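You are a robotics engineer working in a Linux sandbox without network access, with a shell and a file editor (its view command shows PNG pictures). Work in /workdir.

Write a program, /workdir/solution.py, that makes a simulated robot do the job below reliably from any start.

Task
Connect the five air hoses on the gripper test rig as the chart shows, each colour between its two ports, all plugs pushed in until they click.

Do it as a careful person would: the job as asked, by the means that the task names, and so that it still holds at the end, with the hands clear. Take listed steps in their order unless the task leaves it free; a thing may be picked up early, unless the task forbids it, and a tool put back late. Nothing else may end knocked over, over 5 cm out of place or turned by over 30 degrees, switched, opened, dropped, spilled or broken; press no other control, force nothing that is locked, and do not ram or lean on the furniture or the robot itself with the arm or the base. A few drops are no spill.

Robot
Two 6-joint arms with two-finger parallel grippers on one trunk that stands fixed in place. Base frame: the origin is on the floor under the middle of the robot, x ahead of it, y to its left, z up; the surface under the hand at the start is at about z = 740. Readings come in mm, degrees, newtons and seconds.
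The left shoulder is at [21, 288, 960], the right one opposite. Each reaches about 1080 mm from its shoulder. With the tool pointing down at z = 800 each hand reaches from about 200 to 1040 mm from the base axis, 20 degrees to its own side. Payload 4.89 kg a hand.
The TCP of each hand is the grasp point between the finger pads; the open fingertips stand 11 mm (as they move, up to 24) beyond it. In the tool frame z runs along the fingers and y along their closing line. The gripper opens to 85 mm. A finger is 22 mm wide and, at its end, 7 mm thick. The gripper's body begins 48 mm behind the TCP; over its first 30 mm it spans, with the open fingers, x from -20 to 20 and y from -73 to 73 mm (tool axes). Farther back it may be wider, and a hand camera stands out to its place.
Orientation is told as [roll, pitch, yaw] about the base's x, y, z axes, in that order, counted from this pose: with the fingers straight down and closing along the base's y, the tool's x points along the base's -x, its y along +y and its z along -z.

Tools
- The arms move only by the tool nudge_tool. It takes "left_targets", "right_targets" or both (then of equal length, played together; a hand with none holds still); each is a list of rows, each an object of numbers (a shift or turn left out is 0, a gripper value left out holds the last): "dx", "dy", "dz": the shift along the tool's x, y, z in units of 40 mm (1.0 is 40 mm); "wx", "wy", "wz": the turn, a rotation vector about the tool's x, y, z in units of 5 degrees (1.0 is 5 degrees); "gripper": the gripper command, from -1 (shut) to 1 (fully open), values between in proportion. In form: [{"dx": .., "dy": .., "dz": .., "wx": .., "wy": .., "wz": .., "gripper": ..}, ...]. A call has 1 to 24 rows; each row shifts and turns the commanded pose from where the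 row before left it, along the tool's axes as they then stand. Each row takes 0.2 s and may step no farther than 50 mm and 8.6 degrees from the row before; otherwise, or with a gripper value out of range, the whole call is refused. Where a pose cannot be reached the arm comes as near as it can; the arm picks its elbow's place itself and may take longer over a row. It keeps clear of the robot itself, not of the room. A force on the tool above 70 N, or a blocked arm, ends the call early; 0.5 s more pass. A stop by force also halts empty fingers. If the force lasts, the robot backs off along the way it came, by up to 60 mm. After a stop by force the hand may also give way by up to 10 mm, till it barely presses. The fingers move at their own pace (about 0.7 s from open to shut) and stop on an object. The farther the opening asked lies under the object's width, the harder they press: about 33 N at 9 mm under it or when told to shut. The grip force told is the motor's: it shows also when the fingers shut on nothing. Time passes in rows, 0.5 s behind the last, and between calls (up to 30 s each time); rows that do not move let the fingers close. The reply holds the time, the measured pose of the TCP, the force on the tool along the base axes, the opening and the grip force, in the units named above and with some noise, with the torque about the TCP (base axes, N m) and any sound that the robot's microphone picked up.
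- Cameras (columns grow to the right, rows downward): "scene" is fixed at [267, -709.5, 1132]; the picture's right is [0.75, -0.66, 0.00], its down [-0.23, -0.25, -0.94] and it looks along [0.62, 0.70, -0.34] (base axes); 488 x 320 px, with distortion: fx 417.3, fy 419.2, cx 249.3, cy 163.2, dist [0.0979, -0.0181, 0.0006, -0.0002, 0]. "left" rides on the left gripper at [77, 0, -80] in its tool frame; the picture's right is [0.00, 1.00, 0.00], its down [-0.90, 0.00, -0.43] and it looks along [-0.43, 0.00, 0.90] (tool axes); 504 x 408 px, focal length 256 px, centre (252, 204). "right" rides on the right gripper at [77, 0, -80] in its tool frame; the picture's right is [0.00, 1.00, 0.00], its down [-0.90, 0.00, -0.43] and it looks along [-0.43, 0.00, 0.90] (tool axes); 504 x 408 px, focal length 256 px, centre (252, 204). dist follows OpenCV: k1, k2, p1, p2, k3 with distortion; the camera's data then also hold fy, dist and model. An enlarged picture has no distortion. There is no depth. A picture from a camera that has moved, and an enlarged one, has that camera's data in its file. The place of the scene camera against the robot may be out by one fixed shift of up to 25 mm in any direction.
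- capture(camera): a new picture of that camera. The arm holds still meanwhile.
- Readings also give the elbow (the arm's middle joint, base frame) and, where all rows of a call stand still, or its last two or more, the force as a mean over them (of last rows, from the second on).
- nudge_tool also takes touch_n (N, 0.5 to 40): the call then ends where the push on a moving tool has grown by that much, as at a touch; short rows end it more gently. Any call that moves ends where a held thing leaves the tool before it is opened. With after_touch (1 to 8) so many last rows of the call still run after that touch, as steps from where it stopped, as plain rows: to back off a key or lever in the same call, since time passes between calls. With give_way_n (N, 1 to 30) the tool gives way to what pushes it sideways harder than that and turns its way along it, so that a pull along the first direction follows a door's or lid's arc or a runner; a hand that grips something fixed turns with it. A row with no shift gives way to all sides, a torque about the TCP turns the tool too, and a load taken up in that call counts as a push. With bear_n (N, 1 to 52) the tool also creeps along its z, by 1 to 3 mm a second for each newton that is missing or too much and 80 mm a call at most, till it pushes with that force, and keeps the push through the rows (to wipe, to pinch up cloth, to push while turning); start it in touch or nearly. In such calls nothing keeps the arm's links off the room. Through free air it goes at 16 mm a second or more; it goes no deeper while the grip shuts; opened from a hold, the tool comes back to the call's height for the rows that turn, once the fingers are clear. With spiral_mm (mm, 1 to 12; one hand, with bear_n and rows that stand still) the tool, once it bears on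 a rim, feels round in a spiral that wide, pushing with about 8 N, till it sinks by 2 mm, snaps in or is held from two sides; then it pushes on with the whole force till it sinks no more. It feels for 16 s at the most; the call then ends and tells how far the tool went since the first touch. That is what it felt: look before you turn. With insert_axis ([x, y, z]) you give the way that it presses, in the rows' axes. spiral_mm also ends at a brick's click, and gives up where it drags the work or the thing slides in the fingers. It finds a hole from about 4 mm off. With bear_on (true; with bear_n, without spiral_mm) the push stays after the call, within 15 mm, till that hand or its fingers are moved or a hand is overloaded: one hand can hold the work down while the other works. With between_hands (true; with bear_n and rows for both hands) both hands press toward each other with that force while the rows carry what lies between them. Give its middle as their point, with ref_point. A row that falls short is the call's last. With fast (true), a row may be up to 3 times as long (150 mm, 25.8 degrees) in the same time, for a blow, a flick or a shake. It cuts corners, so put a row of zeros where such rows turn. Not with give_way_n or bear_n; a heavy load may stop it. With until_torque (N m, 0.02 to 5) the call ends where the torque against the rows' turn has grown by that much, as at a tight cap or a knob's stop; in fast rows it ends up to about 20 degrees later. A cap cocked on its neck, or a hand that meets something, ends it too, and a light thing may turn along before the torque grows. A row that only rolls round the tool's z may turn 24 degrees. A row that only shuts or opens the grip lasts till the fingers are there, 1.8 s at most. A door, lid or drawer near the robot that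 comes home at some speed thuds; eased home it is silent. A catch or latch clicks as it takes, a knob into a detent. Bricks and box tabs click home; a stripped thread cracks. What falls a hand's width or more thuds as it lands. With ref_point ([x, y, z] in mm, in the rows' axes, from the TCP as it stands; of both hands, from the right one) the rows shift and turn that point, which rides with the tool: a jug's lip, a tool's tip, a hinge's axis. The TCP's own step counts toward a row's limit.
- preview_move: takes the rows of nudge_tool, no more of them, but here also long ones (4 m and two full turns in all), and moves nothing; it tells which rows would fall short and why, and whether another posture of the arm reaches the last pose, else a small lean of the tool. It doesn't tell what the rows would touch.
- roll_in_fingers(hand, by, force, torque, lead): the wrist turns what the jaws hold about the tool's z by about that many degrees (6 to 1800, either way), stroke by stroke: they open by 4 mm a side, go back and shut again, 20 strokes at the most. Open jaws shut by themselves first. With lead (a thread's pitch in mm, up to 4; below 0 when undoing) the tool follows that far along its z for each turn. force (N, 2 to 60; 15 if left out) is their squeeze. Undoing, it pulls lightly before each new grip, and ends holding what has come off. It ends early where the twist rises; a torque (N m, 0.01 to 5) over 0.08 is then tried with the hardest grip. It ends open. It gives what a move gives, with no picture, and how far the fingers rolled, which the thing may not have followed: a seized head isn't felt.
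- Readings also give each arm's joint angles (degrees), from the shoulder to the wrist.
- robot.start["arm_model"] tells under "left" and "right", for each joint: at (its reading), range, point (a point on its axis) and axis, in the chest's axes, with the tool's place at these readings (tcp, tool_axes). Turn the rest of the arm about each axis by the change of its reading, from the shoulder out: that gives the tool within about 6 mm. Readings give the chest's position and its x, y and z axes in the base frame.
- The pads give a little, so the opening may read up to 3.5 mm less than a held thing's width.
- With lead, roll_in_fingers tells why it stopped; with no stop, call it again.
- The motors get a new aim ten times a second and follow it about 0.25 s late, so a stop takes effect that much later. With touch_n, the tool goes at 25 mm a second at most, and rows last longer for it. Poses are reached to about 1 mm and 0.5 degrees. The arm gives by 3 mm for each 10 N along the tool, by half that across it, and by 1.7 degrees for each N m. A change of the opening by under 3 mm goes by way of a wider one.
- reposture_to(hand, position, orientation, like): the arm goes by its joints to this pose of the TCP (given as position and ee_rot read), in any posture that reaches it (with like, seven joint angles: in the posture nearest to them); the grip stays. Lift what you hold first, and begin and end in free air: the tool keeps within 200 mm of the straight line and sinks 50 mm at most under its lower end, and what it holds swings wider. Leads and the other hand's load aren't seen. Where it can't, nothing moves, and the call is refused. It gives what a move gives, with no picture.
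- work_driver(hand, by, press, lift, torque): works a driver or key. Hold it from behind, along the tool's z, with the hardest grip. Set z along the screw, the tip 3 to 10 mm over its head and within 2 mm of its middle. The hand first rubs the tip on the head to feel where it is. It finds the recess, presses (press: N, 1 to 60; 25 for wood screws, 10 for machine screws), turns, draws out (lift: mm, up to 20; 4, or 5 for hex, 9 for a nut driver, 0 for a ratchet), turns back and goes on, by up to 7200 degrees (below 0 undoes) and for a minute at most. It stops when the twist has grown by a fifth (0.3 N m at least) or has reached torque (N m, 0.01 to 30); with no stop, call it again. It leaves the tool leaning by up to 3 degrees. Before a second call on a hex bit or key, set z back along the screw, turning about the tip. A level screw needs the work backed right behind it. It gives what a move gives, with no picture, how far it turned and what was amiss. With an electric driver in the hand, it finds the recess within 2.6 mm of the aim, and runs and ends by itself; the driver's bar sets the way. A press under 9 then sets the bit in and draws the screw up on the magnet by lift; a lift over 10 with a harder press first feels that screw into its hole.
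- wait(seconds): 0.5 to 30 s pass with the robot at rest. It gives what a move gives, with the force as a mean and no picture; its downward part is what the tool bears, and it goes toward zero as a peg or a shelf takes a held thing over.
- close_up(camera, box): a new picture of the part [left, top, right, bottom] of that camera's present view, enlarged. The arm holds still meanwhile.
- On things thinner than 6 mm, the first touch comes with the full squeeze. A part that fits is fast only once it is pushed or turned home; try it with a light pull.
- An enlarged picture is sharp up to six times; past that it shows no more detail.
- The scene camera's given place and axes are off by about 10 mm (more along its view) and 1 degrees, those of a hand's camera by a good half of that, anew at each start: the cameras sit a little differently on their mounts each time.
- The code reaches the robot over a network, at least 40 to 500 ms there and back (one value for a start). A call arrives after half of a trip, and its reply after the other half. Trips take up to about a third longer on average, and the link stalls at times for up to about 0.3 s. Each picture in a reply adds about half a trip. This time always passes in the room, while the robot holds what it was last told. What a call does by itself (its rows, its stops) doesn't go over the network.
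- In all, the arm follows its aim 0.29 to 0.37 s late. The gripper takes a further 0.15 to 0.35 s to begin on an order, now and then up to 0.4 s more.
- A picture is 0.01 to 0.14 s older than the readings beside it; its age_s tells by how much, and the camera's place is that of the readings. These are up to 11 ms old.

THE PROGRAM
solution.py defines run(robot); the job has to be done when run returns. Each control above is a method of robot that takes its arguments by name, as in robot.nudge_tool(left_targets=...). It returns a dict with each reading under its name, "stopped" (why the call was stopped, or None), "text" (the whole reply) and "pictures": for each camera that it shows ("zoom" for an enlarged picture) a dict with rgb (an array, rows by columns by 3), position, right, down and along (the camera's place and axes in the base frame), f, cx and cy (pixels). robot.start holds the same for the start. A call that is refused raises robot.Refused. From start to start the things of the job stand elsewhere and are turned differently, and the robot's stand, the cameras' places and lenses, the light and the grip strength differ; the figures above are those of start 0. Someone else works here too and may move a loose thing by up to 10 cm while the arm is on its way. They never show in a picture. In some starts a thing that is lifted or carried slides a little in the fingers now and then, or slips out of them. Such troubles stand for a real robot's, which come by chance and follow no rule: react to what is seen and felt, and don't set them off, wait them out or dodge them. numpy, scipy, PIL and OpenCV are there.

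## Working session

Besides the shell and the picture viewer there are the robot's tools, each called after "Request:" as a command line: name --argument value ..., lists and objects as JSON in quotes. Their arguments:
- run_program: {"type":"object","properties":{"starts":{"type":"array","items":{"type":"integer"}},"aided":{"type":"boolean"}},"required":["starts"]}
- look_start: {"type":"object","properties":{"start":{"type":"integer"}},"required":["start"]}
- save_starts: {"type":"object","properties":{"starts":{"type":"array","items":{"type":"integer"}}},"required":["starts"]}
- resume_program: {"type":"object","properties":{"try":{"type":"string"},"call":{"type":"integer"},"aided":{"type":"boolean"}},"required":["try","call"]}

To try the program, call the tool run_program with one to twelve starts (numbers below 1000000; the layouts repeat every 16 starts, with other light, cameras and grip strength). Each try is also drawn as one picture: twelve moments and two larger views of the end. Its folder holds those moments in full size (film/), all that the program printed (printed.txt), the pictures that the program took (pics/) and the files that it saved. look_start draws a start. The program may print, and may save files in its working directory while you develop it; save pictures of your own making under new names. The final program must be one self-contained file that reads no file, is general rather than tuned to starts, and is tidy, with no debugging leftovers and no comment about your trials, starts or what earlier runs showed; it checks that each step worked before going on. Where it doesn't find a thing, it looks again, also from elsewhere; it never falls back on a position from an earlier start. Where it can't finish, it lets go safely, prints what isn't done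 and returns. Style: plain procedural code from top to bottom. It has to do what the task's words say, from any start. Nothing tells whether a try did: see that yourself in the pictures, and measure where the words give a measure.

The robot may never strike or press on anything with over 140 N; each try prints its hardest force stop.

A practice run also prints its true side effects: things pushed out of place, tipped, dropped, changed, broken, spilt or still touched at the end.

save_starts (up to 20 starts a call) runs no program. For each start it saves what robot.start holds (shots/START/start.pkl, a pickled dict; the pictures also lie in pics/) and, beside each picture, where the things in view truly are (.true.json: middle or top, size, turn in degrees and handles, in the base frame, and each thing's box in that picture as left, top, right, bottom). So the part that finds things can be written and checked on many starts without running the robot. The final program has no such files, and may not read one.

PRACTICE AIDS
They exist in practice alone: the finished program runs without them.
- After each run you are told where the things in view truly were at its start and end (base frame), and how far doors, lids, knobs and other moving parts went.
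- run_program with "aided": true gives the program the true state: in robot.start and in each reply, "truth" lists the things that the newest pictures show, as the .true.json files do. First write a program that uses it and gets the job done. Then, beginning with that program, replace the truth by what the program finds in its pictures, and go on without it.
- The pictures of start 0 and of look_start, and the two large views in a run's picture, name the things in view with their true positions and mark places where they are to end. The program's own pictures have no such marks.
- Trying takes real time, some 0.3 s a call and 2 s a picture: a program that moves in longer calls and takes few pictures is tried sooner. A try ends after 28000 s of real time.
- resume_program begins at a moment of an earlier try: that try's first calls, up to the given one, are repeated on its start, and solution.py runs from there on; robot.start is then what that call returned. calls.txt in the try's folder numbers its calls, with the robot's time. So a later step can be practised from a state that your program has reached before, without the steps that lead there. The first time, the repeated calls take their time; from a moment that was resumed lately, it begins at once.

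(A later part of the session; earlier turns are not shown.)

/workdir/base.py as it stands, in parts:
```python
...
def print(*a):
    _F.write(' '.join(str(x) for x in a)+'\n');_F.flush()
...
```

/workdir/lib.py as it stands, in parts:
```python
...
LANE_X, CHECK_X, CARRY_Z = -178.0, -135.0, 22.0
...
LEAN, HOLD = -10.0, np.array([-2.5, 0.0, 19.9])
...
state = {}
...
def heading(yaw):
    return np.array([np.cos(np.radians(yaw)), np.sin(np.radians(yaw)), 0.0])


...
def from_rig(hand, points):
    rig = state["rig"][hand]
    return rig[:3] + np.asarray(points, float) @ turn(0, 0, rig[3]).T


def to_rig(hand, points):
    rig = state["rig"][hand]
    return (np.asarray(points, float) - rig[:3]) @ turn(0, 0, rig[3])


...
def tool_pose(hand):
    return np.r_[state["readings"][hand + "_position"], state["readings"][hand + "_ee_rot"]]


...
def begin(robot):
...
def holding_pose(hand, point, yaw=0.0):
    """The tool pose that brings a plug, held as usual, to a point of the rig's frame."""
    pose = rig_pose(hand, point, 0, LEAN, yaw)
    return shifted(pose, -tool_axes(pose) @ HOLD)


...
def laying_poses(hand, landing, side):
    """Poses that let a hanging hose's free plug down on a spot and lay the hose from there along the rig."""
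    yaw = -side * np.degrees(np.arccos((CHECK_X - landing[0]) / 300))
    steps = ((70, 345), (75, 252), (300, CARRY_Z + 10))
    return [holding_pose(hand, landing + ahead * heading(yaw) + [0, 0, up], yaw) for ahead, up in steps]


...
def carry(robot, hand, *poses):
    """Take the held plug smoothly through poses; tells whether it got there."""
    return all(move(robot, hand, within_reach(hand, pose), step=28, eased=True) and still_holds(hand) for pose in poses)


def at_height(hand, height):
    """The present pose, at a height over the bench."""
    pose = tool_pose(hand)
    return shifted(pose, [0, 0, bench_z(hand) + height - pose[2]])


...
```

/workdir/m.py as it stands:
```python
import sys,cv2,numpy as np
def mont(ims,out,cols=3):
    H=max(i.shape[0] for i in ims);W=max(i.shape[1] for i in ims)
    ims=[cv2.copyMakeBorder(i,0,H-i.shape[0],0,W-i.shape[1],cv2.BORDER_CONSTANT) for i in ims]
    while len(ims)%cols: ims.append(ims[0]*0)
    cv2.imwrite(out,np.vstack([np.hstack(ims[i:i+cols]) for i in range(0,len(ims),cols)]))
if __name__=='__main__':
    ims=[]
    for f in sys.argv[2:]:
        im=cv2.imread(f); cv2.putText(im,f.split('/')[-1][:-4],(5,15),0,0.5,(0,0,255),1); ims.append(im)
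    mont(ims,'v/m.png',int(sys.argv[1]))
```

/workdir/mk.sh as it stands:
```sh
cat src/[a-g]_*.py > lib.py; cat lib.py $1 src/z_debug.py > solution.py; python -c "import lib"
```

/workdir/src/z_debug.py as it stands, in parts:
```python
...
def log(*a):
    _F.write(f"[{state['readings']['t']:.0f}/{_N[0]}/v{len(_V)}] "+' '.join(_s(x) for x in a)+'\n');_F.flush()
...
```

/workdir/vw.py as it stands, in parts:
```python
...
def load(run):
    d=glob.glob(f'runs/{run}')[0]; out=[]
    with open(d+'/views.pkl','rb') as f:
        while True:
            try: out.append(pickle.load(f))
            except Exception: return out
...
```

Request:
run_program --starts '[13,5,11,14,10,7,15,3]' --aided true

```text
start 13: the program ran to its end; ended at 808 s after 363 calls; force stops 0; side effects: none; picture: runs/012_start13/film.png
truly, at the start (base frame, mm): blue air hose middle [931.0, 143.0, 743.0]; blue hose plug middle [780.0, 96.0, 748.0], turned -146.0 degrees; blue hose plug middle [1082.0, 191.0, 748.0], turned 172.0 degrees; red air hose middle [931.0, -384.0, 744.0]; red hose plug middle [772.0, -397.0, 748.0], turned 2.0 degrees; red hose plug middle [1089.0, -371.0, 748.0], turned -123.0 degrees; black air hose middle [815.0, -384.0, 743.0]; black hose plug middle [656.0, -383.0, 748.0], turned 93.0 degrees; black hose plug middle [972.0, -376.0, 748.0], turned 6.0 degrees; green air hose middle [852.0, 168.0, 743.0]; green hose plug middle [694.0, 160.0, 748.0], turned 125.0 degrees; green hose plug middle [1010.0, 176.0, 748.0], turned -178.0 degrees; yellow air hose middle [729.0, -126.0, 743.0]; yellow hose plug middle [771.0, 27.0, 748.0], turned -1.0 degrees; yellow hose plug middle [687.0, -279.0, 748.0], turned 25.0 degrees;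 vial case middle [732.0, -486.0, 749.0], turned -4.0 degrees
truly, at the end (base frame, mm): blue air hose middle [745.0, 22.0, 763.0]; blue hose plug middle [827.0, 69.0, 785.0], turned -59.0 degrees; blue hose plug middle [827.0, -17.0, 785.0], turned 163.0 degrees; red air hose middle [744.0, -16.0, 764.0]; red hose plug middle [827.0, 31.0, 785.0], turned -89.0 degrees; red hose plug middle [827.0, -51.0, 785.0], turned -91.0 degrees; black air hose middle [746.0, -149.0, 765.0]; black hose plug middle [827.0, -85.0, 785.0], turned -20.0 degrees; black hose plug middle [827.0, -205.0, 785.0], turned -93.0 degrees; green air hose middle [749.0, -193.0, 765.0]; green hose plug middle [827.0, -120.0, 785.0], turned 90.0 degrees; green hose plug middle [825.0, -256.0, 785.0], turned 90.0 degrees; yellow air hose middle [750.0, -230.0, 764.0]; yellow hose plug middle [827.0, -153.0, 785.0], turned -94.0 degrees; yellow hose plug middle [827.0, -294.0, 785.0], turned 151.0 degrees; vial case middle [732.0, -486.0, 749.0], turned -4.0 degrees
truly, parts that move: white mailer left front ear turns from 90 (shut) to 0 (open) degrees: -0 at the start, -0 to -0 on the way, -0 at the end; white mailer left inner wall turns from 90 (shut) to 0 (open) degrees: 0 at the start, 0 to 0 on the way, 0 at the end

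start 5: the program ran to its end; ended at 655 s after 341 calls; force stops 0; side effects: none; picture: runs/012_start5/film.png
truly, at the start (base frame, mm): blue air hose middle [826.0, 179.0, 744.0]; blue hose plug middle [669.0, 155.0, 748.0], turned 120.0 degrees; blue hose plug middle [973.0, 229.0, 748.0], turned 29.0 degrees; red air hose middle [921.0, -387.0, 743.0]; red hose plug middle [769.0, -342.0, 748.0], turned 94.0 degrees; red hose plug middle [1073.0, -433.0, 748.0], turned 98.0 degrees; black air hose middle [835.0, -276.0, 743.0]; black hose plug middle [676.0, -277.0, 748.0], turned 129.0 degrees; black hose plug middle [993.0, -274.0, 748.0], turned 99.0 degrees; green air hose middle [917.0, 200.0, 743.0]; green hose plug middle [760.0, 217.0, 748.0], turned 130.0 degrees; green hose plug middle [1074.0, 185.0, 748.0], turned 153.0 degrees; yellow air hose middle [702.0, -118.0, 743.0]; yellow hose plug middle [655.0, 33.0, 748.0], turned -160.0 degrees; yellow hose plug middle [767.0, -260.0, 750.0], turned 55.0 degrees; vial case middle [732.0, -436.0, 749.0], turned -4.0 degrees
truly, at the end (base frame, mm): blue air hose middle [745.0, 71.0, 763.0]; blue hose plug middle [828.0, 119.0, 785.0], turned -43.0 degrees; blue hose plug middle [827.0, 33.0, 785.0], turned 67.0 degrees; red air hose middle [745.0, 34.0, 763.0]; red hose plug middle [827.0, 81.0, 785.0], turned -17.0 degrees; red hose plug middle [827.0, -1.0, 785.0], turned 121.0 degrees; black air hose middle [748.0, -98.0, 763.0]; black hose plug middle [827.0, -35.0, 785.0], turned 88.0 degrees; black hose plug middle [827.0, -155.0, 785.0], turned 32.0 degrees; green air hose middle [748.0, -139.0, 766.0]; green hose plug middle [827.0, -69.0, 785.0], turned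 -80.0 degrees; green hose plug middle [827.0, -206.0, 785.0], turned -116.0 degrees; yellow air hose middle [749.0, -179.0, 766.0]; yellow hose plug middle [827.0, -103.0, 785.0], turned -62.0 degrees; yellow hose plug middle [827.0, -244.0, 785.0], turned 95.0 degrees; vial case middle [732.0, -436.0, 749.0], turned -4.0 degrees
truly, parts that move: white mailer left front ear turns from 90 (shut) to 0 (open) degrees: -0 at the start, -0 to -0 on the way, -0 at the end

start 11: the program ran to its end; ended at 1201 s after 542 calls; force stops 0; side effects: none; picture: runs/012_start11/film.png
truly, at the start (base frame, mm): blue air hose middle [929.0, 146.0, 743.0]; blue hose plug middle [771.0, 127.0, 748.0], turned 138.0 degrees; blue hose plug middle [1086.0, 164.0, 748.0], turned 115.0 degrees; red air hose middle [924.0, -431.0, 743.0]; red hose plug middle [770.0, -393.0, 748.0], turned 97.0 degrees; red hose plug middle [1078.0, -469.0, 748.0], turned 101.0 degrees; black air hose middle [824.0, -356.0, 743.0]; black hose plug middle [666.0, -343.0, 748.0], turned 111.0 degrees; black hose plug middle [982.0, -369.0, 748.0], turned 103.0 degrees; green air hose middle [845.0, 116.0, 743.0]; green hose plug middle [687.0, 107.0, 748.0], turned 119.0 degrees; green hose plug middle [1004.0, 125.0, 748.0], turned 111.0 degrees; yellow air hose middle [791.0, -127.0, 743.0]; yellow hose plug middle [801.0, 31.0, 748.0], turned 10.0 degrees; yellow hose plug middle [781.0, -286.0, 748.0], turned 37.0 degrees
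truly, at the end (base frame, mm): blue air hose middle [744.0, 19.0, 765.0]; blue hose plug middle [827.0, -17.0, 785.0], turned -19.0 degrees; blue hose plug middle [827.0, 69.0, 785.0], turned 90.0 degrees; red air hose middle [746.0, -21.0, 763.0]; red hose plug middle [827.0, 31.0, 785.0], turned 9.0 degrees; red hose plug middle [827.0, -52.0, 785.0], turned 90.0 degrees; black air hose middle [747.0, -148.0, 763.0]; black hose plug middle [827.0, -85.0, 785.0], turned 27.0 degrees; black hose plug middle [827.0, -205.0, 785.0], turned -16.0 degrees; green air hose middle [747.0, -187.0, 769.0]; green hose plug middle [827.0, -119.0, 785.0], turned -90.0 degrees; green hose plug middle [827.0, -256.0, 785.0], turned -90.0 degrees; yellow air hose middle [749.0, -229.0, 764.0]; yellow hose plug middle [827.0, -153.0, 785.0], turned -8.0 degrees; yellow hose plug middle [827.0, -294.0, 785.0], turned 93.0 degrees; vial case middle [732.0, -486.0, 749.0], turned -4.0 degrees
truly, parts that move: white mailer left front ear turns from 90 (shut) to 0 (open) degrees: -0 at the start, -0 to -0 on the way, -0 at the end

start 14: the program ran to its end; ended at 722 s after 332 calls; force stops 0; side effects: none; picture: runs/012_start14/film.png
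truly, at the start (base frame, mm): blue air hose middle [825.0, 75.0, 743.0]; blue hose plug middle [669.0, 65.0, 748.0], turned 35.0 degrees; blue hose plug middle [983.0, 69.0, 748.0], turned 86.0 degrees; red air hose middle [898.0, -469.0, 743.0]; red hose plug middle [740.0, -458.0, 748.0], turned 125.0 degrees; red hose plug middle [1054.0, -492.0, 748.0], turned 107.0 degrees; black air hose middle [810.0, -435.0, 743.0]; black hose plug middle [652.0, -445.0, 748.0], turned 135.0 degrees; black hose plug middle [968.0, -426.0, 748.0], turned 114.0 degrees; green air hose middle [915.0, 95.0, 744.0]; green hose plug middle [771.0, 33.0, 748.0], turned 32.0 degrees; green hose plug middle [1069.0, 125.0, 748.0], turned 108.0 degrees; yellow air hose middle [682.0, -206.0, 743.0]; yellow hose plug middle [683.0, -48.0, 748.0], turned 13.0 degrees; yellow hose plug middle [680.0, -365.0, 748.0], turned 40.0 degrees
truly, at the end (base frame, mm): blue air hose middle [744.0, -31.0, 765.0]; blue hose plug middle [827.0, -67.0, 785.0], turned -16.0 degrees; blue hose plug middle [827.0, 19.0, 785.0], turned 90.0 degrees; red air hose middle [745.0, -65.0, 762.0]; red hose plug middle [827.0, -19.0, 785.0], turned -74.0 degrees; red hose plug middle [827.0, -101.0, 785.0], turned 179.0 degrees; black air hose middle [747.0, -197.0, 764.0]; black hose plug middle [827.0, -135.0, 785.0], turned -174.0 degrees; black hose plug middle [827.0, -255.0, 785.0], turned -20.0 degrees; green air hose middle [749.0, -243.0, 765.0]; green hose plug middle [827.0, -306.0, 785.0], turned 171.0 degrees; green hose plug middle [827.0, -169.0, 785.0], turned 140.0 degrees; yellow air hose middle [751.0, -279.0, 763.0]; yellow hose plug middle [827.0, -344.0, 785.0], turned -67.0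 degrees; yellow hose plug middle [828.0, -203.0, 785.0], turned -103.0 degrees; vial case middle [732.0, -535.0, 749.0], turned -4.0 degrees
truly, parts that move: white mailer left front ear turns from 90 (shut) to 0 (open) degrees: -0 at the start, -0 to -0 on the way, -0 at the end; white mailer left inner wall turns from 90 (shut) to 0 (open) degrees: 0 at the start, 0 to 0 on the way, 0 at the end

start 10: the program ran to its end; ended at 1046 s after 445 calls; force stops 0; side effects: none; picture: runs/012_start10/film.png
truly, at the start (base frame, mm): blue air hose middle [899.0, 61.0, 743.0]; blue hose plug middle [741.0, 56.0, 748.0], turned 133.0 degrees; blue hose plug middle [1058.0, 65.0, 748.0], turned 110.0 degrees; red air hose middle [813.0, -451.0, 743.0]; red hose plug middle [655.0, -455.0, 748.0], turned 112.0 degrees; red hose plug middle [972.0, -448.0, 748.0], turned 116.0 degrees; black air hose middle [830.0, -387.0, 743.0]; black hose plug middle [672.0, -400.0, 748.0], turned 137.0 degrees; black hose plug middle [987.0, -369.0, 748.0], turned 139.0 degrees; green air hose middle [860.0, 118.0, 743.0]; green hose plug middle [702.0, 112.0, 748.0], turned 117.0 degrees; green hose plug middle [1019.0, 124.0, 748.0], turned 109.0 degrees; yellow air hose middle [790.0, -179.0, 743.0]; yellow hose plug middle [807.0, -22.0, 748.0], turned 8.0 degrees; yellow hose plug middle [773.0, -337.0, 748.0], turned 35.0 degrees; vial case middle [732.0, -535.0, 749.0], turned -4.0 degrees
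truly, at the end (base frame, mm): blue air hose middle [740.0, -29.0, 764.0]; blue hose plug middle [824.0, -67.0, 785.0], turned -33.0 degrees; blue hose plug middle [824.0, 19.0, 785.0], turned 172.0 degrees; red air hose middle [743.0, -66.0, 762.0]; red hose plug middle [825.0, -19.0, 785.0], turned 83.0 degrees; red hose plug middle [825.0, -101.0, 785.0], turned -162.0 degrees; black air hose middle [743.0, -198.0, 763.0]; black hose plug middle [824.0, -135.0, 785.0], turned -9.0 degrees; black hose plug middle [823.0, -255.0, 785.0], turned 171.0 degrees; green air hose middle [746.0, -243.0, 764.0]; green hose plug middle [823.0, -169.0, 785.0], turned 13.0 degrees; green hose plug middle [824.0, -306.0, 785.0], turned -173.0 degrees; yellow air hose middle [746.0, -278.0, 766.0]; yellow hose plug middle [823.0, -203.0, 785.0], turned -89.0 degrees; yellow hose plug middle [825.0, -344.0, 785.0], turned -127.0 degrees; vial case middle [732.0, -535.0, 749.0], turned -4.0 degrees
truly, parts that move: white mailer left front ear turns from 90 (shut) to 0 (open) degrees: -0 at the start, -0 to -0 on the way, -0 at the end; white mailer left inner wall turns from 90 (shut) to 0 (open) degrees: 0 at the start, 0 to 0 on the way, 0 at the end

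start 7: the program ran to its end; ended at 924 s after 400 calls; force stops 0; side effects: none; picture: runs/012_start7/film.png
truly, at the start (base frame, mm): blue air hose middle [817.0, 197.0, 743.0]; blue hose plug middle [660.0, 185.0, 748.0], turned 106.0 degrees; blue hose plug middle [966.0, 244.0, 748.0], turned 157.0 degrees; red air hose middle [908.0, -349.0, 744.0]; red hose plug middle [752.0, -368.0, 748.0], turned 11.0 degrees; red hose plug middle [1066.0, -346.0, 748.0], turned 98.0 degrees; black air hose middle [828.0, -334.0, 744.0]; black hose plug middle [670.0, -336.0, 748.0], turned 75.0 degrees; black hose plug middle [985.0, -320.0, 748.0], turned 10.0 degrees; green air hose middle [895.0, 169.0, 743.0]; green hose plug middle [738.0, 145.0, 748.0], turned 146.0 degrees; green hose plug middle [1051.0, 194.0, 748.0], turned 130.0 degrees; yellow air hose middle [777.0, -58.0, 743.0]; yellow hose plug middle [801.0, 99.0, 748.0], turned 5.0 degrees; yellow hose plug middle [753.0, -215.0, 748.0], turned 32.0 degrees; vial case middle [732.0, -435.0, 749.0], turned -4.0 degrees
truly, at the end (base frame, mm): blue air hose middle [745.0, 72.0, 763.0]; blue hose plug middle [827.0, 119.0, 785.0], turned 67.0 degrees; blue hose plug middle [827.0, 33.0, 785.0], turned 34.0 degrees; red air hose middle [743.0, 37.0, 766.0]; red hose plug middle [827.0, 81.0, 785.0], turned -164.0 degrees; red hose plug middle [827.0, -1.0, 785.0], turned 172.0 degrees; black air hose middle [747.0, -98.0, 764.0]; black hose plug middle [827.0, -35.0, 785.0], turned 14.0 degrees; black hose plug middle [827.0, -155.0, 785.0], turned -106.0 degrees; green air hose middle [749.0, -147.0, 765.0]; green hose plug middle [827.0, -206.0, 785.0], turned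 -86.0 degrees; green hose plug middle [827.0, -69.0, 785.0], turned 90.0 degrees; yellow air hose middle [750.0, -178.0, 763.0]; yellow hose plug middle [827.0, -103.0, 785.0], turned -81.0 degrees; yellow hose plug middle [827.0, -244.0, 785.0], turned -6.0 degrees; vial case middle [732.0, -436.0, 749.0], turned -4.0 degrees
truly, parts that move: white mailer left front ear turns from 90 (shut) to 0 (open) degrees: -0 at the start, -0 to -0 on the way, -0 at the end; white mailer left inner wall turns from 90 (shut) to 0 (open) degrees: 0 at the start, 0 to 0 on the way, 0 at the end

start 15: the program ran to its end; ended at 777 s after 388 calls; force stops 0; side effects: none; picture: runs/012_start15/film.png
truly, at the start (base frame, mm): blue air hose middle [809.0, 154.0, 743.0]; blue hose plug middle [653.0, 121.0, 748.0], turned 144.0 degrees; blue hose plug middle [964.0, 186.0, 748.0], turned 120.0 degrees; red air hose middle [805.0, -390.0, 743.0]; red hose plug middle [647.0, -398.0, 748.0], turned 114.0 degrees; red hose plug middle [964.0, -383.0, 748.0], turned 118.0 degrees; black air hose middle [917.0, -316.0, 743.0]; black hose plug middle [761.0, -291.0, 748.0], turned 106.0 degrees; black hose plug middle [1074.0, -341.0, 748.0], turned 98.0 degrees; green air hose middle [913.0, 207.0, 743.0]; green hose plug middle [755.0, 215.0, 748.0], turned 113.0 degrees; green hose plug middle [1072.0, 200.0, 748.0], turned 104.0 degrees; yellow air hose middle [687.0, -73.0, 743.0]; yellow hose plug middle [715.0, 83.0, 748.0], turned 4.0 degrees; yellow hose plug middle [658.0, -229.0, 748.0], turned 30.0 degrees; vial case middle [732.0, -436.0, 749.0], turned -4.0 degrees
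truly, at the end (base frame, mm): blue air hose middle [744.0, 71.0, 765.0]; blue hose plug middle [827.0, 118.0, 785.0], turned 146.0 degrees; blue hose plug middle [827.0, 33.0, 785.0], turned -109.0 degrees; red air hose middle [744.0, 33.0, 764.0]; red hose plug middle [827.0, 81.0, 785.0], turned -89.0 degrees; red hose plug middle [827.0, -1.0, 785.0], turned -91.0 degrees; black air hose middle [746.0, -98.0, 764.0]; black hose plug middle [827.0, -35.0, 785.0], turned -77.0 degrees; black hose plug middle [827.0, -155.0, 785.0], turned -96.0 degrees; green air hose middle [748.0, -142.0, 764.0]; green hose plug middle [827.0, -70.0, 785.0], turned -89.0 degrees; green hose plug middle [827.0, -206.0, 785.0], turned -90.0 degrees; yellow air hose middle [750.0, -183.0, 763.0]; yellow hose plug middle [827.0, -103.0, 785.0], turned -90.0 degrees; yellow hose plug middle [827.0, -244.0, 785.0], turned 92.0 degrees; vial case middle [732.0, -436.0, 749.0], turned -4.0 degrees
truly, parts that move: white mailer left front ear turns from 90 (shut) to 0 (open) degrees: -0 at the start, -0 to -0 on the way, -0 at the end

start 3: the program ran to its end; ended at 693 s after 315 calls; force stops 0; side effects: none; picture: runs/012_start3/film.png
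truly, at the start (base frame, mm): blue air hose middle [865.0, 71.0, 743.0]; blue hose plug middle [708.0, 51.0, 748.0], turned 139.0 degrees; blue hose plug middle [1022.0, 90.0, 748.0], turned 116.0 degrees; red air hose middle [938.0, -460.0, 743.0]; red hose plug middle [781.0, -435.0, 748.0], turned 102.0 degrees; red hose plug middle [1094.0, -484.0, 748.0], turned 106.0 degrees; black air hose middle [851.0, -412.0, 743.0]; black hose plug middle [694.0, -394.0, 748.0], turned 109.0 degrees; black hose plug middle [1009.0, -429.0, 748.0], turned 101.0 degrees; green air hose middle [806.0, 135.0, 743.0]; green hose plug middle [647.0, 132.0, 748.0], turned 117.0 degrees; green hose plug middle [964.0, 139.0, 748.0], turned 108.0 degrees; yellow air hose middle [738.0, -164.0, 743.0]; yellow hose plug middle [765.0, -8.0, 748.0], turned 4.0 degrees; yellow hose plug middle [711.0, -320.0, 748.0], turned 31.0 degrees; vial case middle [732.0, -535.0, 749.0], turned -4.0 degrees
truly, at the end (base frame, mm): blue air hose middle [744.0, -30.0, 764.0]; blue hose plug middle [827.0, -67.0, 785.0], turned -14.0 degrees; blue hose plug middle [827.0, 19.0, 785.0], turned 169.0 degrees; red air hose middle [745.0, -65.0, 762.0]; red hose plug middle [827.0, -19.0, 785.0], turned 66.0 degrees; red hose plug middle [827.0, -101.0, 785.0], turned -104.0 degrees; black air hose middle [747.0, -197.0, 765.0]; black hose plug middle [827.0, -135.0, 785.0], turned 101.0 degrees; black hose plug middle [827.0, -255.0, 785.0], turned -84.0 degrees; green air hose middle [749.0, -244.0, 765.0]; green hose plug middle [827.0, -306.0, 785.0], turned -100.0 degrees; green hose plug middle [827.0, -169.0, 785.0], turned 138.0 degrees; yellow air hose middle [750.0, -280.0, 763.0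]; yellow hose plug middle [827.0, -203.0, 785.0], turned 34.0 degrees; yellow hose plug middle [827.0, -344.0, 785.0], turned -145.0 degrees; vial case middle [732.0, -535.0, 749.0], turned -4.0 degrees
```

```bash
cd /workdir; cat > st.py <<'E'
import sys,glob,re
for d in sorted(glob.glob(f'runs/{sys.argv[1]}')):
    t=open(d+'/out.txt').read()
    c=lambda p:len(re.findall(p,t))
    print(d[5:].ljust(16),'snap',c('snap'),'slip',c('left the tool'),'adv-',c(r'advance \w+ -> False'),'pick-',c(r'pick_plug.*-> None'),'aim-',c(r'aim_plug.*-> None'),'enter-',c('enter_port.*False'),'push-',c('push_home.*False'),'spiral',c('bear_n'),'hose',c('fetch_by'),'again',c('push_again'),'other',set(re.sub(r'[\d.]+','#',x)[:90] for x in re.findall(r'! \((?!heard: snap\))(.*)\) \[',t) if 'left the tool' not in x),t.strip().split('\n')[-1][:24],open(d+'/printed.txt').read()[:200])
E
python st.py '012*'; grep -n "snap\|touch_n\|push_home" runs/012_start10/out.txt | cut -c1-130 | head -24; python - <<'E'
from vw import *
L=load('012*10'); print(L[-1]['state']['rig'])
for i,e in enumerate(L):
    if e['tag']=='survey' and e['hand']=='right': print(i,[(t['name'][:3],int(t['centre'][0])) for t in e['truth'] if 'plug' in t['name'] and t['centre'][2]>780])
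E
```

```text
012_start10      snap 12 slip 0 adv- 3 pick- 0 aim- 0 enter- 0 push- 0 spiral 0 hose 2 again 0 other {'heard: pop'} [1046/445/v94] END real  
012_start11      snap 10 slip 0 adv- 10 pick- 0 aim- 0 enter- 0 push- 0 spiral 2 hose 0 again 0 other {'the right tool went since the first touch: [#, #, -#] heard: snap stopped in row # (right ', 'the right tool went since the first touch: [#, -#, #] heard: snap stopped in row # (right '} [1200/542/v104] END real 
012_start13      snap 10 slip 1 adv- 3 pick- 0 aim- 0 enter- 0 push- 0 spiral 1 hose 0 again 0 other {'the right tool went since the first touch: [#, #, -#] heard: snap stopped in row # (right '} [807/363/v80] END real 1 
012_start14      snap 10 slip 0 adv- 1 pick- 0 aim- 0 enter- 0 push- 0 spiral 0 hose 0 again 0 other set() [721/332/v69] END real 9 
012_start15      snap 10 slip 0 adv- 3 pick- 0 aim- 0 enter- 0 push- 0 spiral 1 hose 0 again 0 other {'the left tool went since the first touch: [#, -#, #] heard: snap stopped in row # (left ha'} [777/388/v76] END real 1 
012_start3       snap 10 slip 0 adv- 1 pick- 0 aim- 0 enter- 0 push- 0 spiral 0 hose 0 again 0 other set() [692/315/v68] END real 8 
012_start5       snap 10 slip 0 adv- 1 pick- 0 aim- 0 enter- 0 push- 0 spiral 0 hose 0 again 0 other set() [654/341/v73] END real 9 
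012_start7       snap 11 slip 0 adv- 3 pick- 0 aim- 0 enter- 0 push- 1 spiral 2 hose 0 again 0 other {'the right tool went since the first touch: [#, #, #] heard: snap stopped in row # (right h', 'the right tool went since the first touch: [#, -#, -#] heard: snap stopped in row # (right', 'heard: pop'} [923/400/v81] END real 1 
6:[76/48/v16] . {'touch_n': 6} [ -62. -193.2 -20.4] [ 0.6 0.5 -0.7] 
12:[105/59/v17] . {'touch_n': 7} [ -30.7 -208.6 18.7] [-1.7 -1.4 -2.6] 
14:[107/60/v17] ! (heard: snap) [ 823.5 -343.6 802.3] [-0.4 -1.4 -0.3]
15:[107/60/v17] . {'touch_n': 22} [ -14. -208.6 17.3] [-21.2 -1.6 0.7] 
16:[110/61/v17] . {'touch_n': 27} [ -20.6 -208.8 16.7] [ 3.6 -0.5 -4.7] 
17:[115/62/v17] . {'touch_n': 12} [ -17.7 -208.6 16.8] [ 0.6 0.1 -0.6] stop
18:[117/62/v17] push_home right [ 801.7 -343.8 804.5 0. -2.6 -0. ] -> True op 17.50
23:[163/84/v25] . {'touch_n': 6} [-210.9 -205.9 -21.2] [0.1 0.5 1.3] stop
25:[184/90/v25] . {'touch_n': 5} [-162.4 -115.9 -16.1] [-0.4 0. 1.1] stop
32:[215/103/v29] . {'touch_n': 6} [-83.5 -86.8 -19.9] [-0.8 0.2 1.9] 
38:[248/115/v30] . {'touch_n': 7} [ -30. -208.8 17.8] [-3.3 2.4 -1.9] 
40:[250/116/v30] ! (heard: snap) [ 822.4 -343.9 802.6] [ 0.2 -8.9 0. ]
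41:[250/116/v30] . {'touch_n': 22} [ -15.1 -208.9 17.6] [-3.8 1.5 1.2] stop
42:[253/117/v30] . {'touch_n': 10} [ -16.4 -208.8 17.8] [-1.6 0.1 -0.6] stop
43:[255/118/v30] . {'touch_n': 8} [ -15.2 -209.3 18. ] [-0.3 0.5 -0.1] stop
44:[257/118/v30] push_home right [ 802.5 -344.2 803. 0. -10. -0. ] -> True op 16.60
49:[304/140/v38] . {'touch_n': 6} [-199.5 -211.9 -19. ] [-1. 0.9 0.1] 
51:[324/146/v38] . {'touch_n': 5} [-161.1 -131.9 -18.4] [ 0.2 -0.5 0.3] 
58:[358/160/v42] . {'touch_n': 6} [-143.4 -59.6 -19.8] [-0.2 -0.3 0.8] stop
64:[392/173/v43] . {'touch_n': 7} [ -31.1 -208.6 18.3] [-2.8 -1. 1.8] 
66:[394/174/v43] ! (heard: snap) [ 822.5 -343.9 802.7] [ 0.2 -8.5 -0.3]
67:[394/174/v43] . {'touch_n': 22} [ -15. -208.9 17.7] [-23.7 -2.6 2.4] 
68:[397/175/v43] . {'touch_n': 30} [ -21.5 -208.8 17. ] [ 3.7 -1.1 -3.1] 
69:[402/176/v43] . {'touch_n': 12} [ -17.8 -208.8 17.2] [ 5.8 -2.8 -1.1] stop
{'left': array([ 837.7, -135.5,  785. ,    0. ]), 'right': array([ 837.6, -135. ,  785. ,   -0. ])}
13 []
18 [('yel', 824)]
20 [('yel', 824)]
22 [('yel', 824)]
24 [('yel', 824)]
26 []
31 [('yel', 827)]
33 [('yel', 827)]
35 [('yel', 827)]
37 [('yel', 827)]
39 []
44 [('yel', 825)]
49 [('yel', 823), ('yel', 825)]
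53 [('yel', 823), ('yel', 825)]
58 [('gre', 824), ('yel', 823), ('yel', 825)]
63 [('gre', 823), ('gre', 824), ('yel', 823), ('yel', 825)]
68 [('red', 825), ('gre', 823), ('gre', 824), ('yel', 823), ('yel', 825)]
73 [('red', 825), ('red', 825), ('gre', 823), ('gre', 824), ('yel', 823), ('yel', 825)]
78 [('red', 825), ('red', 825), ('bla', 824), ('gre', 823), ('gre', 824), ('yel', 823), ('yel', 825)]
83 [('red', 825), ('red', 825), ('bla', 824), ('bla', 823), ('gre', 823), ('gre', 824), ('yel', 823), ('yel', 825)]
88 [('blu', 824), ('red', 825), ('red', 825), ('bla', 824), ('bla', 823), ('gre', 823), ('gre', 824), ('yel', 823), ('yel', 825)]
93 [('blu', 824), ('blu', 824), ('red', 825), ('red', 825), ('bla', 824), ('bla', 823), ('gre', 823), ('gre', 824), ('yel', 823), ('yel', 825)]
```

```bash
cd /workdir; sed -n '17,24p;44,47p;68,72p' runs/012_start10/out.txt | cut -c1-170; tail -12 runs/012_start10/out.txt | cut -c1-170; echo; tail -9 runs/012_start3/out.txt | cut -c1-170; echo; grep -B8 -A3 "heard: pop" runs/012_start7/out.txt | cut -c1-250; sed -n 62,66p runs/012_start10/calls.txt
```

```text
[115/62/v17] . {'touch_n': 12} [ -17.7 -208.6 16.8] [ 0.6 0.1 -0.6] stop
[117/62/v17] push_home right [ 801.7 -343.8 804.5 0. -2.6 -0. ] -> True op 17.50
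[122/65/v17] advance yellow -> True
[126/68/v19] choose_plug yellow -> None
[145/80/v25] choose_plug yellow -> None
[145/80/v25] plan_hose_grasp yellow -> (right [ 626.5 -339.8 763.9 0. 0. -172.5] 111.00 0 [ -35. -207. 0.] [-211. -204.9 -32.4])
[163/84/v25] . {'touch_n': 6} [-210.9 -205.9 -21.2] [0.1 0.5 1.3] stop
[176/88/v25] ! (heard: pop) [ 674.1 -253.1 865.5] [-0.1 -9.4 88.7]
[257/118/v30] push_home right [ 802.5 -344.2 803. 0. -10. -0. ] -> True op 16.60
[263/121/v30] advance yellow -> True
[267/124/v32] choose_plug yellow -> None
[285/136/v38] choose_plug yellow -> None
[397/175/v43] . {'touch_n': 30} [ -21.5 -208.8 17. ] [ 3.7 -1.1 -3.1] 
[402/176/v43] . {'touch_n': 12} [ -17.8 -208.8 17.2] [ 5.8 -2.8 -1.1] stop
[404/176/v43] push_home right [ 801.4 -343.4 803.4 0. -10. -0. ] -> True op 17.90
[410/179/v43] advance yellow -> True
[414/182/v45] choose_plug yellow -> (right [-183.4 -3.8 -36.9 0. 0. 100.5])
[1009/427/v91] pick_plug left blue [-194. 270.1 -36.9 0. 0. 98.6] -> 0 op 17.70
[1015/430/v92] held_plug blue [697.7 17.9 825.6 0. -10. 0.1] -> ([705.9 17.4 806.9 0.3 -0.5 0.3] 0.49)
[1015/430/v92] aim_plug left blue GRIPPER OPEN -> [799.5 18.9 803.5 0. -10. 0. ] op 17.70
[1025/436/v92] . {'touch_n': 7} [-32.7 154.6 18.3] [-3.2 -0.3 -1.1] 
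[1027/436/v92] enter_port left [799.5 18.9 803.5 0. -10. 0. ] -> True op 17.70
[1027/437/v92] ! (heard: snap) [820.7 19. 803. ] [ 0.3 -8.8 -0.3]
[1027/437/v92] . {'touch_n': 22} [-17. 154.5 18. ] [-21.5 3.7 0.7] 
[1030/438/v92] . {'touch_n': 27} [-23.4 154.7 17.5] [ 3.8 -0.6 -3.9] 
[1034/439/v92] . {'touch_n': 12} [-21.3 154.8 17.5] [-0.7 -0.5 -1.3] stop
[1036/439/v92] push_home left [799.5 18.9 803.5 0. -10. 0. ] -> True op 17.70
[1042/442/v92] advance blue -> True
[1046/445/v94] END real 1374.88 cpu 81.58

[674/306/v66] . {'touch_n': 7} [-30.6 153.1 17.9] [-2.6 -0.6 1.7] 
[676/306/v66] enter_port left [801.7 18.9 803.2 0. -10. 0.1] -> True op 17.70
[676/307/v66] ! (heard: snap) [818.2 18.8 803. ] [ 0.1 -9.3 0.3]
[676/307/v66] . {'touch_n': 22} [-18.7 153.3 17.8] [-1.3 0.2 -0.3] stop
[679/308/v66] . {'touch_n': 7} [-19.2 153.5 17.4] [ 0. -0.3 -0.1] stop
[681/309/v66] . {'touch_n': 8} [-19. 153.4 17.5] [-0.8 0. -1.1] stop
[683/309/v66] push_home left [801.7 18.9 803.2 0. -10. 0.1] -> True op 17.70
[689/312/v66] advance blue -> True
[692/315/v68] END real 880.23 cpu 53.13

[732/317/v67] . {'touch_n': 6} [-188.5 -94. -19.7] [-0.6 0.1 1.9] 
[737/318/v67] pick_plug right red [-189.1 -98. -36.9 0. 0. -105.8] -> 0 op 17.60
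[744/321/v68] held_plug red [695.8 1.6 825.1 -0.1 -9.9 -0.4] -> ([700.5 1.5 806.5 -1.1 0. -0.8] 0.53)
[744/321/v68] aim_plug right red VALVE 2 -> [802.7 -0.4 803.4 0. -10. -0.1] op 17.60
[750/324/v68] . {'touch_n': 7} [-29.7 34. 18.5] [-2.8 -3.1 -3.6] 
[753/324/v68] enter_port right [802.7 -0.4 803.4 0. -10. -0.1] -> True op 17.60
[753/325/v68] ! (heard: snap) [819.2 -0.7 803.5] [-0.2 -9. -0.4]
[753/325/v68] . {'touch_n': 22} [-18.2 34. 18.7] [-5.3 -2. 1.4] stop
[756/326/v68] ! (heard: pop) [805.2 -0.3 803.3] [-0.2 -9.7 -0.5]
[756/326/v68] . {'touch_n': 11} [-32.2 34.3 18.5] [ 0.9 -2.2 -2.3] 
[760/326/v68] push_home right [802.7 -0.4 803.4 0. -10. -0.1] -> False op 17.60
[760/327/v68] . {'touch_n': 25} [-48.9 34.8 19.4] [-0.5 -0.7 -0.6] 
62 117.0 s nudge_tool
63 118.8 s nudge_tool
64 120.9 s nudge_tool
65 122.5 s nudge_tool
66 125.8 s nudge_tool
```

```bash
cd /workdir; f(){ grep -v "touch_n\|look_closely\|snap\|aim_plug.*\] op\|enter_port\|push_home\|find_rig\|held_plug\|pick_plug.*> 0" $1 | cut -c1-175; }; f runs/012_start10/out.txt | head -22; echo;  f runs/012_start11/out.txt | sed -n '9,50p'; grep -h covered runs/012*/out.txt | grep -v "> 0" | tr '\n' ';'
```

```text
[59/41/v14] covered_length yellow -> 0
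[59/41/v14] choose_plug yellow -> (right [ -63.1 -197.7 -36.9 0. 0. -96.1])
[80/49/v16] plan_landing right yellow (VALVE 5 LIFT DOWN) -> (LIFT DOWN [-173. 70. 0.] 1.00) op 17.50
[96/54/v16] hang_and_lay right [ -63.1 -197.7 -36.9 0. 0. -96.1] [-173. 70. 0.] 1.00 -> True op 17.50
[122/65/v17] advance yellow -> True
[126/68/v19] choose_plug yellow -> None
[145/80/v25] choose_plug yellow -> None
[145/80/v25] plan_hose_grasp yellow -> (right [ 626.5 -339.8 763.9 0. 0. -172.5] 111.00 0 [ -35. -207. 0.] [-211. -204.9 -32.4])
[176/88/v25] ! (heard: pop) [ 674.1 -253.1 865.5] [-0.1 -9.4 88.7]
[189/90/v25] put_down right yellow [ -35. -207. 0.] 1.00 163.80 0 111.00 -> None op 2.90
[197/93/v25] fetch_by_hose yellow -> None
[197/93/v25] advance yellow -> False
[201/96/v27] covered_length yellow -> 0
[201/96/v27] choose_plug yellow -> (right [-78.5 -87. -36.9 0. 0. -2.9])
[220/104/v29] plan_landing right yellow (VALVE 5 LIFT DOWN) -> (LIFT DOWN [-173. 70. 0.] 1.00) op 17.00
[237/109/v29] hang_and_lay right [-78.5 -87. -36.9 0. 0. -2.9] [-173. 70. 0.] 1.00 -> True op 17.00
[263/121/v30] advance yellow -> True
[267/124/v32] choose_plug yellow -> None
[285/136/v38] choose_plug yellow -> None
[285/136/v38] plan_hose_grasp yellow -> (right [ 637.6 -346.8 767.6 0. 0. -168.5] 117.00 0 [ -35. -211. 0.] [-200. -211.8 -28.8])
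[317/144/v38] ! (heard: pop) [ 674.7 -268.4 866.1] [ 0. -9.9 90.2]
[329/146/v38] put_down right yellow [ -35. -211. 0.] 1.00 158.40 0 117.00 -> None op 2.80

[169/93/v24] covered_length green -> 0
[169/93/v24] choose_plug green -> (left [-146.1 192.1 -36.9 0. 0. -178.3])
[190/102/v26] plan_landing left green (VALVE 4) -> (None [-173. 210. 0.] 1) op 17.60
[207/107/v26] hang_and_lay left [-146.1 192.1 -36.9 0. 0. -178.3] [-173. 210. 0.] 1 -> True op 17.60
[213/109/v26] put_down left green [-173. 210. 0.] -1 310 0 -> None op 17.60
[220/112/v26] advance green -> False
[223/115/v28] covered_length green -> 0
[223/115/v28] choose_plug green -> (left [-192.9 213.8 -36.9 0. 0. 103.8])
[243/124/v30] plan_landing left green (VALVE 4) -> (None [-173. 180. 0.] 1) op 17.60
[264/130/v30] hang_and_lay left [-192.9 213.8 -36.9 0. 0. 103.8] [-173. 180. 0.] 1 -> True op 17.60
[271/132/v30] put_down left green [-173. 180. 0.] -1 310 0 -> None op 17.60
[278/135/v30] advance green -> False
[281/138/v32] covered_length green -> 0
[281/138/v32] choose_plug green -> (left [-187.4 287.6 -36.9 0. 0. 110.1])
[302/147/v34] plan_landing left green (VALVE 4) -> (None [-173. 210. 0.] 1) op 17.70
[323/153/v34] hang_and_lay left [-187.4 287.6 -36.9 0. 0. 110.1] [-173. 210. 0.] 1 -> True op 17.70
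[328/155/v34] put_down left green [-173. 210. 0.] -1 310 0 -> None op 17.70
[336/158/v34] advance green -> False
[339/161/v36] covered_length green -> 0
[339/161/v36] choose_plug green -> (left [-185.1 215.7 -36.9 0. 0. 100.4])
[359/170/v38] plan_landing left green (VALVE 4) -> (None [-173. 180. 0.] 1) op 17.60
[380/176/v38] hang_and_lay left [-185.1 215.7 -36.9 0. 0. 100.4] [-173. 180. 0.] 1 -> True op 17.60
[386/178/v38] put_down left green [-173. 180. 0.] -1 310 0 -> None op 17.60
[394/181/v38] advance green -> False
[397/184/v40] covered_length green -> 0
[397/184/v40] choose_plug green -> (left [-179.8 292.8 -36.9 0. 0. 106.6])
[416/192/v42] plan_landing left green (VALVE 4) -> (None [-173. 210. 0.] 1) op 17.60
[438/198/v42] hang_and_lay left [-179.8 292.8 -36.9 0. 0. 106.6] [-173. 210. 0.] 1 -> True op 17.60
[443/200/v42] put_down left green [-173. 210. 0.] -1 310 0 -> None op 17.60
[451/203/v42] advance green -> False
[454/206/v44] covered_length green -> 0
[454/206/v44] choose_plug green -> (left [-147.5 213.7 -36.9 0. 0. 85.3])
[474/215/v46] plan_landing left green (VALVE 4) -> (None [-173. 180. 0.] 1) op 17.70
[495/221/v46] hang_and_lay left [-147.5 213.7 -36.9 0. 0. 85.3] [-173. 180. 0.] 1 -> True op 17.70
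[501/223/v46] put_down left green [-173. 180. 0.] -1 310 0 -> None op 17.70
[509/226/v46] advance green -> False
[512/229/v48] covered_length red -> 0
[512/229/v48] choose_plug red -> (right [ -61.4 -309.6 -36.9 0. 0. 166.3])
[534/238/v50] plan_landing right red (VALVE 2 GRIPPER SHUT) -> (GRIPPER SHUT [-173. -160. 0.] -1.00) op 17.60
[550/243/v50] hang_and_lay right [ -61.4 -309.6 -36.9 0. 0. 166.3] [-173. -160. 0.] -1.00 -> True op 17.60
[575/255/v51] advance red -> True
[579/258/v53] choose_plug red -> (right [-148.8 -120.4 -36.9 0. 0. -96.6])
[401/185/v43] covered_length red -> 2;[401/186/v44] covered_length black -> 12;[528/239/v55] covered_length red -> 5;[528/240/v56] covered_length black -> 10;[146/91/v26] covered_length green -> 4;[253/145/v37] covered_length green -> 5;[372/200/v48] covered_length green -> 3;[490/218/v47] covered_length red -> 4;[490/219/v48] covered_length black -> 2;[634/278/v59] covered_length red -> 4;[634/279/v60] covered_length black -> 21;
```

```bash
cd /workdir; python vw.py '012*10' 13 18 26 31 39 17
```

```text
(no output)
```

View /workdir/v/m.png

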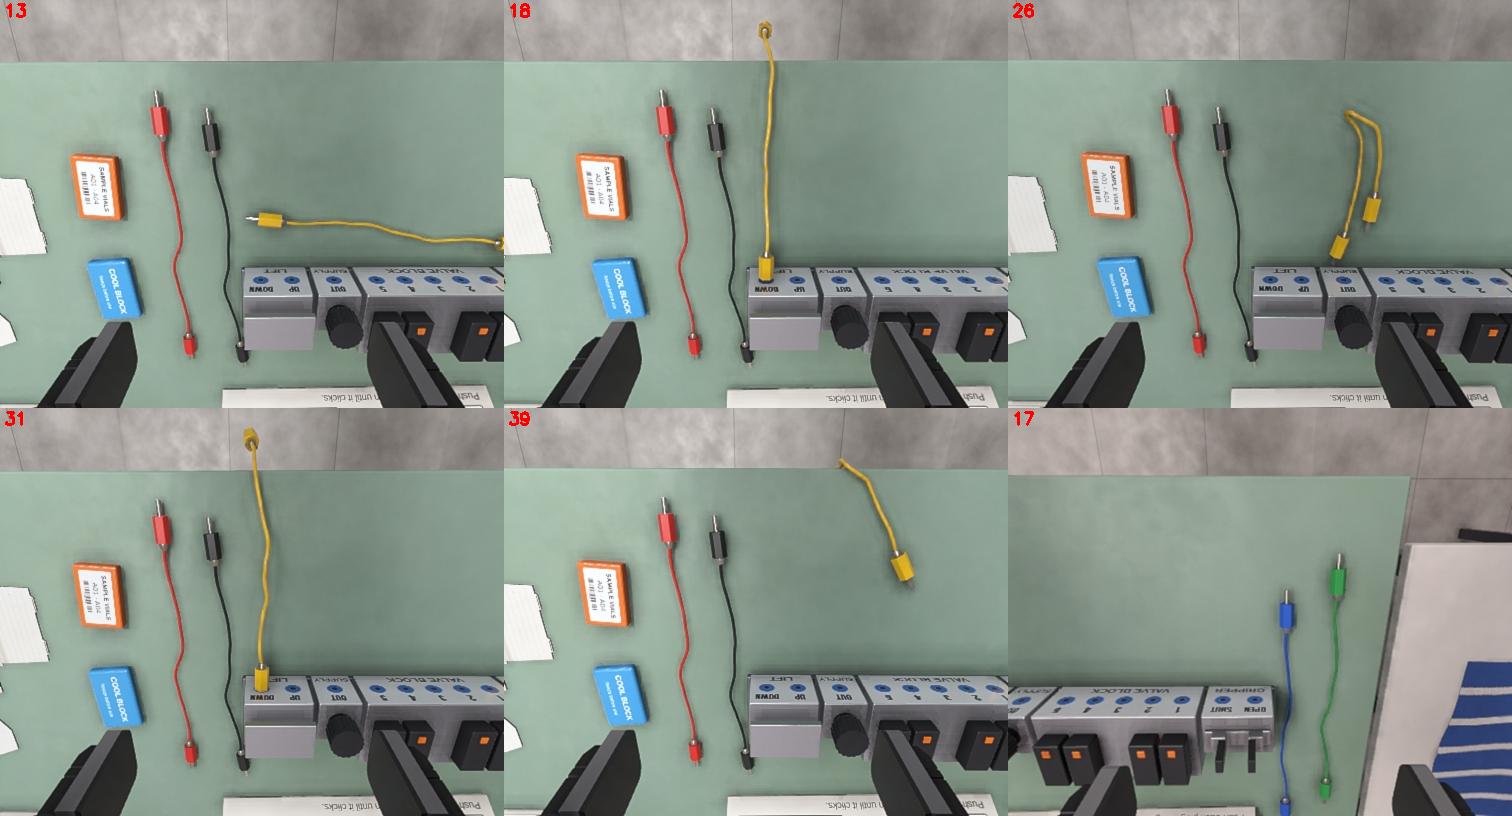

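```bash
cd /workdir; cat > src/x_res.py <<'E'
def restore(robot,run,call):
    import pickle,glob
    begin(robot); st=None
    with open(glob.glob(f'/workdir/runs/{run}')[0]+'/views.pkl','rb') as f:
        while True:
            try: e=pickle.load(f)
            except Exception: break
            if e['call']<=call: st=e['state']
    state.update(st)
def tr(robot,c,hand,tag=''):
    r=robot.capture(camera='scene')
    log(tag,to_rig(hand,tool_pose(hand)[:3]),tool_pose(hand)[3:],[(to_rig(hand,t['centre']),t['tilt']) for t in r['truth'] if c in t['name'] and 'plug' in t['name'] and np.linalg.norm(t['centre']-tool_pose(hand)[:3])>40])
E
python - <<'E'
from vw import *
L=load('012*10'); s=L[15]['state']
open('src/x_lay.py','w').write(open('src/x_res.py').read()+f'''
def run(robot):
    begin(robot); h='right'
    state.update(rig={{h:np.array({s['rig']['right'].tolist()})}},held_width=17.5)
    plug=np.array([-63.1,-197.7,-36.9,0,0,-96.1]); hand=h
    top = to_rig(hand, at_height(hand, 410)[:3]) - 110 * heading(plug[5])
    top[0] = np.clip(top[0], CHECK_X, -30)
    lifted = np.r_[from_rig(hand, top), 0, LEAN, tool_pose(hand)[5]]
    for k,p in enumerate([at_height(hand, 130), lifted, *laying_poses(hand, np.array([-173,70,0.]), 1),holding_pose(h,[CHECK_X,-209,CARRY_Z]),holding_pose(h,[-36,-209,CARRY_Z])]):
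        carry(robot,h,p)
        for _ in range(6 if k in (1,2) else 1): tr(robot,'yellow',h,k)
''')
E
sh mk.sh src/x_lay.py
```

```text
(no output)
```

Request:
resume_program --try "012_start10" --call 49 --aided true

```text
start 10: the program ran to its end; ended at 107 s after 24 calls; force stops 0; side effects: yellow hose b is still touched; picture: runs/013_start10/film.png
truly, at the start (base frame, mm): blue air hose middle [899.0, 61.0, 743.0]; blue hose plug middle [741.0, 56.0, 748.0], turned 133.0 degrees; blue hose plug middle [1058.0, 65.0, 748.0], turned 110.0 degrees; red air hose middle [813.0, -451.0, 743.0]; red hose plug middle [655.0, -455.0, 748.0], turned 112.0 degrees; red hose plug middle [972.0, -448.0, 748.0], turned 116.0 degrees; black air hose middle [830.0, -387.0, 743.0]; black hose plug middle [672.0, -400.0, 748.0], turned 137.0 degrees; black hose plug middle [987.0, -369.0, 748.0], turned 139.0 degrees; green air hose middle [860.0, 118.0, 743.0]; green hose plug middle [702.0, 112.0, 748.0], turned 117.0 degrees; green hose plug middle [1019.0, 124.0, 748.0], turned 109.0 degrees; yellow air hose middle [790.0, -179.0, 743.0]; yellow hose plug middle [807.0, -22.0, 748.0], turned 8.0 degrees; yellow hose plug middle [773.0, -337.0, 748.0], turned 35.0 degrees; vial case middle [732.0, -535.0, 749.0], turned -4.0 degrees
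truly, at the end (base frame, mm): blue air hose middle [899.0, 61.0, 743.0]; blue hose plug middle [741.0, 56.0, 748.0], turned 133.0 degrees; blue hose plug middle [1058.0, 65.0, 748.0], turned 110.0 degrees; red air hose middle [813.0, -451.0, 743.0]; red hose plug middle [655.0, -455.0, 748.0], turned 112.0 degrees; red hose plug middle [972.0, -448.0, 748.0], turned 116.0 degrees; black air hose middle [830.0, -387.0, 743.0]; black hose plug middle [672.0, -400.0, 748.0], turned 137.0 degrees; black hose plug middle [987.0, -369.0, 748.0], turned 139.0 degrees; green air hose middle [860.0, 118.0, 743.0]; green hose plug middle [702.0, 112.0, 748.0], turned 117.0 degrees; green hose plug middle [1019.0, 124.0, 748.0], turned 109.0 degrees; yellow air hose middle [706.0, -260.0, 763.0]; yellow hose plug middle [656.0, -116.0, 748.0], turned 9.0 degrees; yellow hose plug middle [806.0, -344.0, 810.0], turned 172.0 degrees; vial case middle [732.0, -535.0, 749.0], turned -4.0 degrees
```

```bash
cd /workdir; cat runs/013*/out.txt; python - <<'E'
from vw import *
L=load('012*10')
for i in (16,29): print(L[i]['tag'],[t['centre'] for t in L[i]['truth'] if 'yellow' in t['name']])
E
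```

```text
[82/2/v0] 0 [ -63.2 -192.5 86.2] [ 0.1 -4.7 -97.9] (([-32.7 89. -37. ] 86))
[87/4/v0] 1 [-49.7 -82.9 364.4] [ -0.1 -10.1 -97.8] (([-24.6 4. 73. ] 5))
[87/5/v0] 1 [-49.7 -82.9 364.4] [ -0.1 -10.1 -97.8] (([-43.6 22. 77. ] 6))
[87/6/v0] 1 [-49.7 -82.9 364.4] [ -0.1 -10.1 -97.8] (([-60.6 -34. 69. ] 7))
[87/7/v0] 1 [-49.7 -82.9 364.4] [ -0.1 -10.1 -97.8] (([-51.6 -64. 69. ] 13))
[87/8/v0] 1 [-49.7 -82.9 364.4] [ -0.1 -10.1 -97.8] (([-49.6 -55. 68. ] 11))
[87/9/v0] 1 [-49.7 -82.9 364.4] [ -0.1 -10.1 -97.8] (([-48.6 -48. 68. ] 10))
[91/11/v0] 2 [-164.9 6.5 364.1] [ 0.1 -10.2 -83.1] (([-237.7 114. 86. ] 17))
[91/12/v0] 2 [-164.9 6.5 364.1] [ 0.1 -10.2 -83.1] (([-225.7 105. 80. ] 13))
[91/13/v0] 2 [-164.9 6.5 364.1] [ 0.1 -10.2 -83.1] (([-215.7 97. 77. ] 10))
[91/14/v0] 2 [-164.9 6.5 364.1] [ 0.1 -10.2 -83.1] (([-208.7 92. 74. ] 7))
[91/15/v0] 2 [-164.9 6.5 364.1] [ 0.1 -10.2 -83.1] (([-202.7 88. 73. ] 6))
[91/16/v0] 2 [-164.9 6.5 364.1] [ 0.1 -10.2 -83.1] (([-197.7 84. 71. ] 4))
[95/18/v0] 3 [-163.5 2.1 270.9] [ 0. -9.9 -82.7] (([-158.6 54. -20. ] 17))
[99/20/v0] 4 [-136. -221.5 51. ] [ 0. -9.9 -82.7] (([-164.6 69. -37. ] 90))
[104/22/v0] 5 [-140.7 -208.9 41.4] [ -0.3 -10. -0.1] (([-178.6 36. -37. ] 90))
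[106/24/v0] 6 [ -41.8 -208.7 41.2] [ 0.2 -10.1 0.3] (([-181.6 19. -37. ] 90))
[106/24/v0] END real 138.16 cpu 0.81
aim_plug [[609.0, -317.0, 712.0], [581.0, -295.0, 563.0], [708.0, -344.0, 810.0]]
aim_plug [[613.0, -360.0, 721.0], [706.0, -344.0, 809.0], [593.0, -382.0, 575.0]]
```

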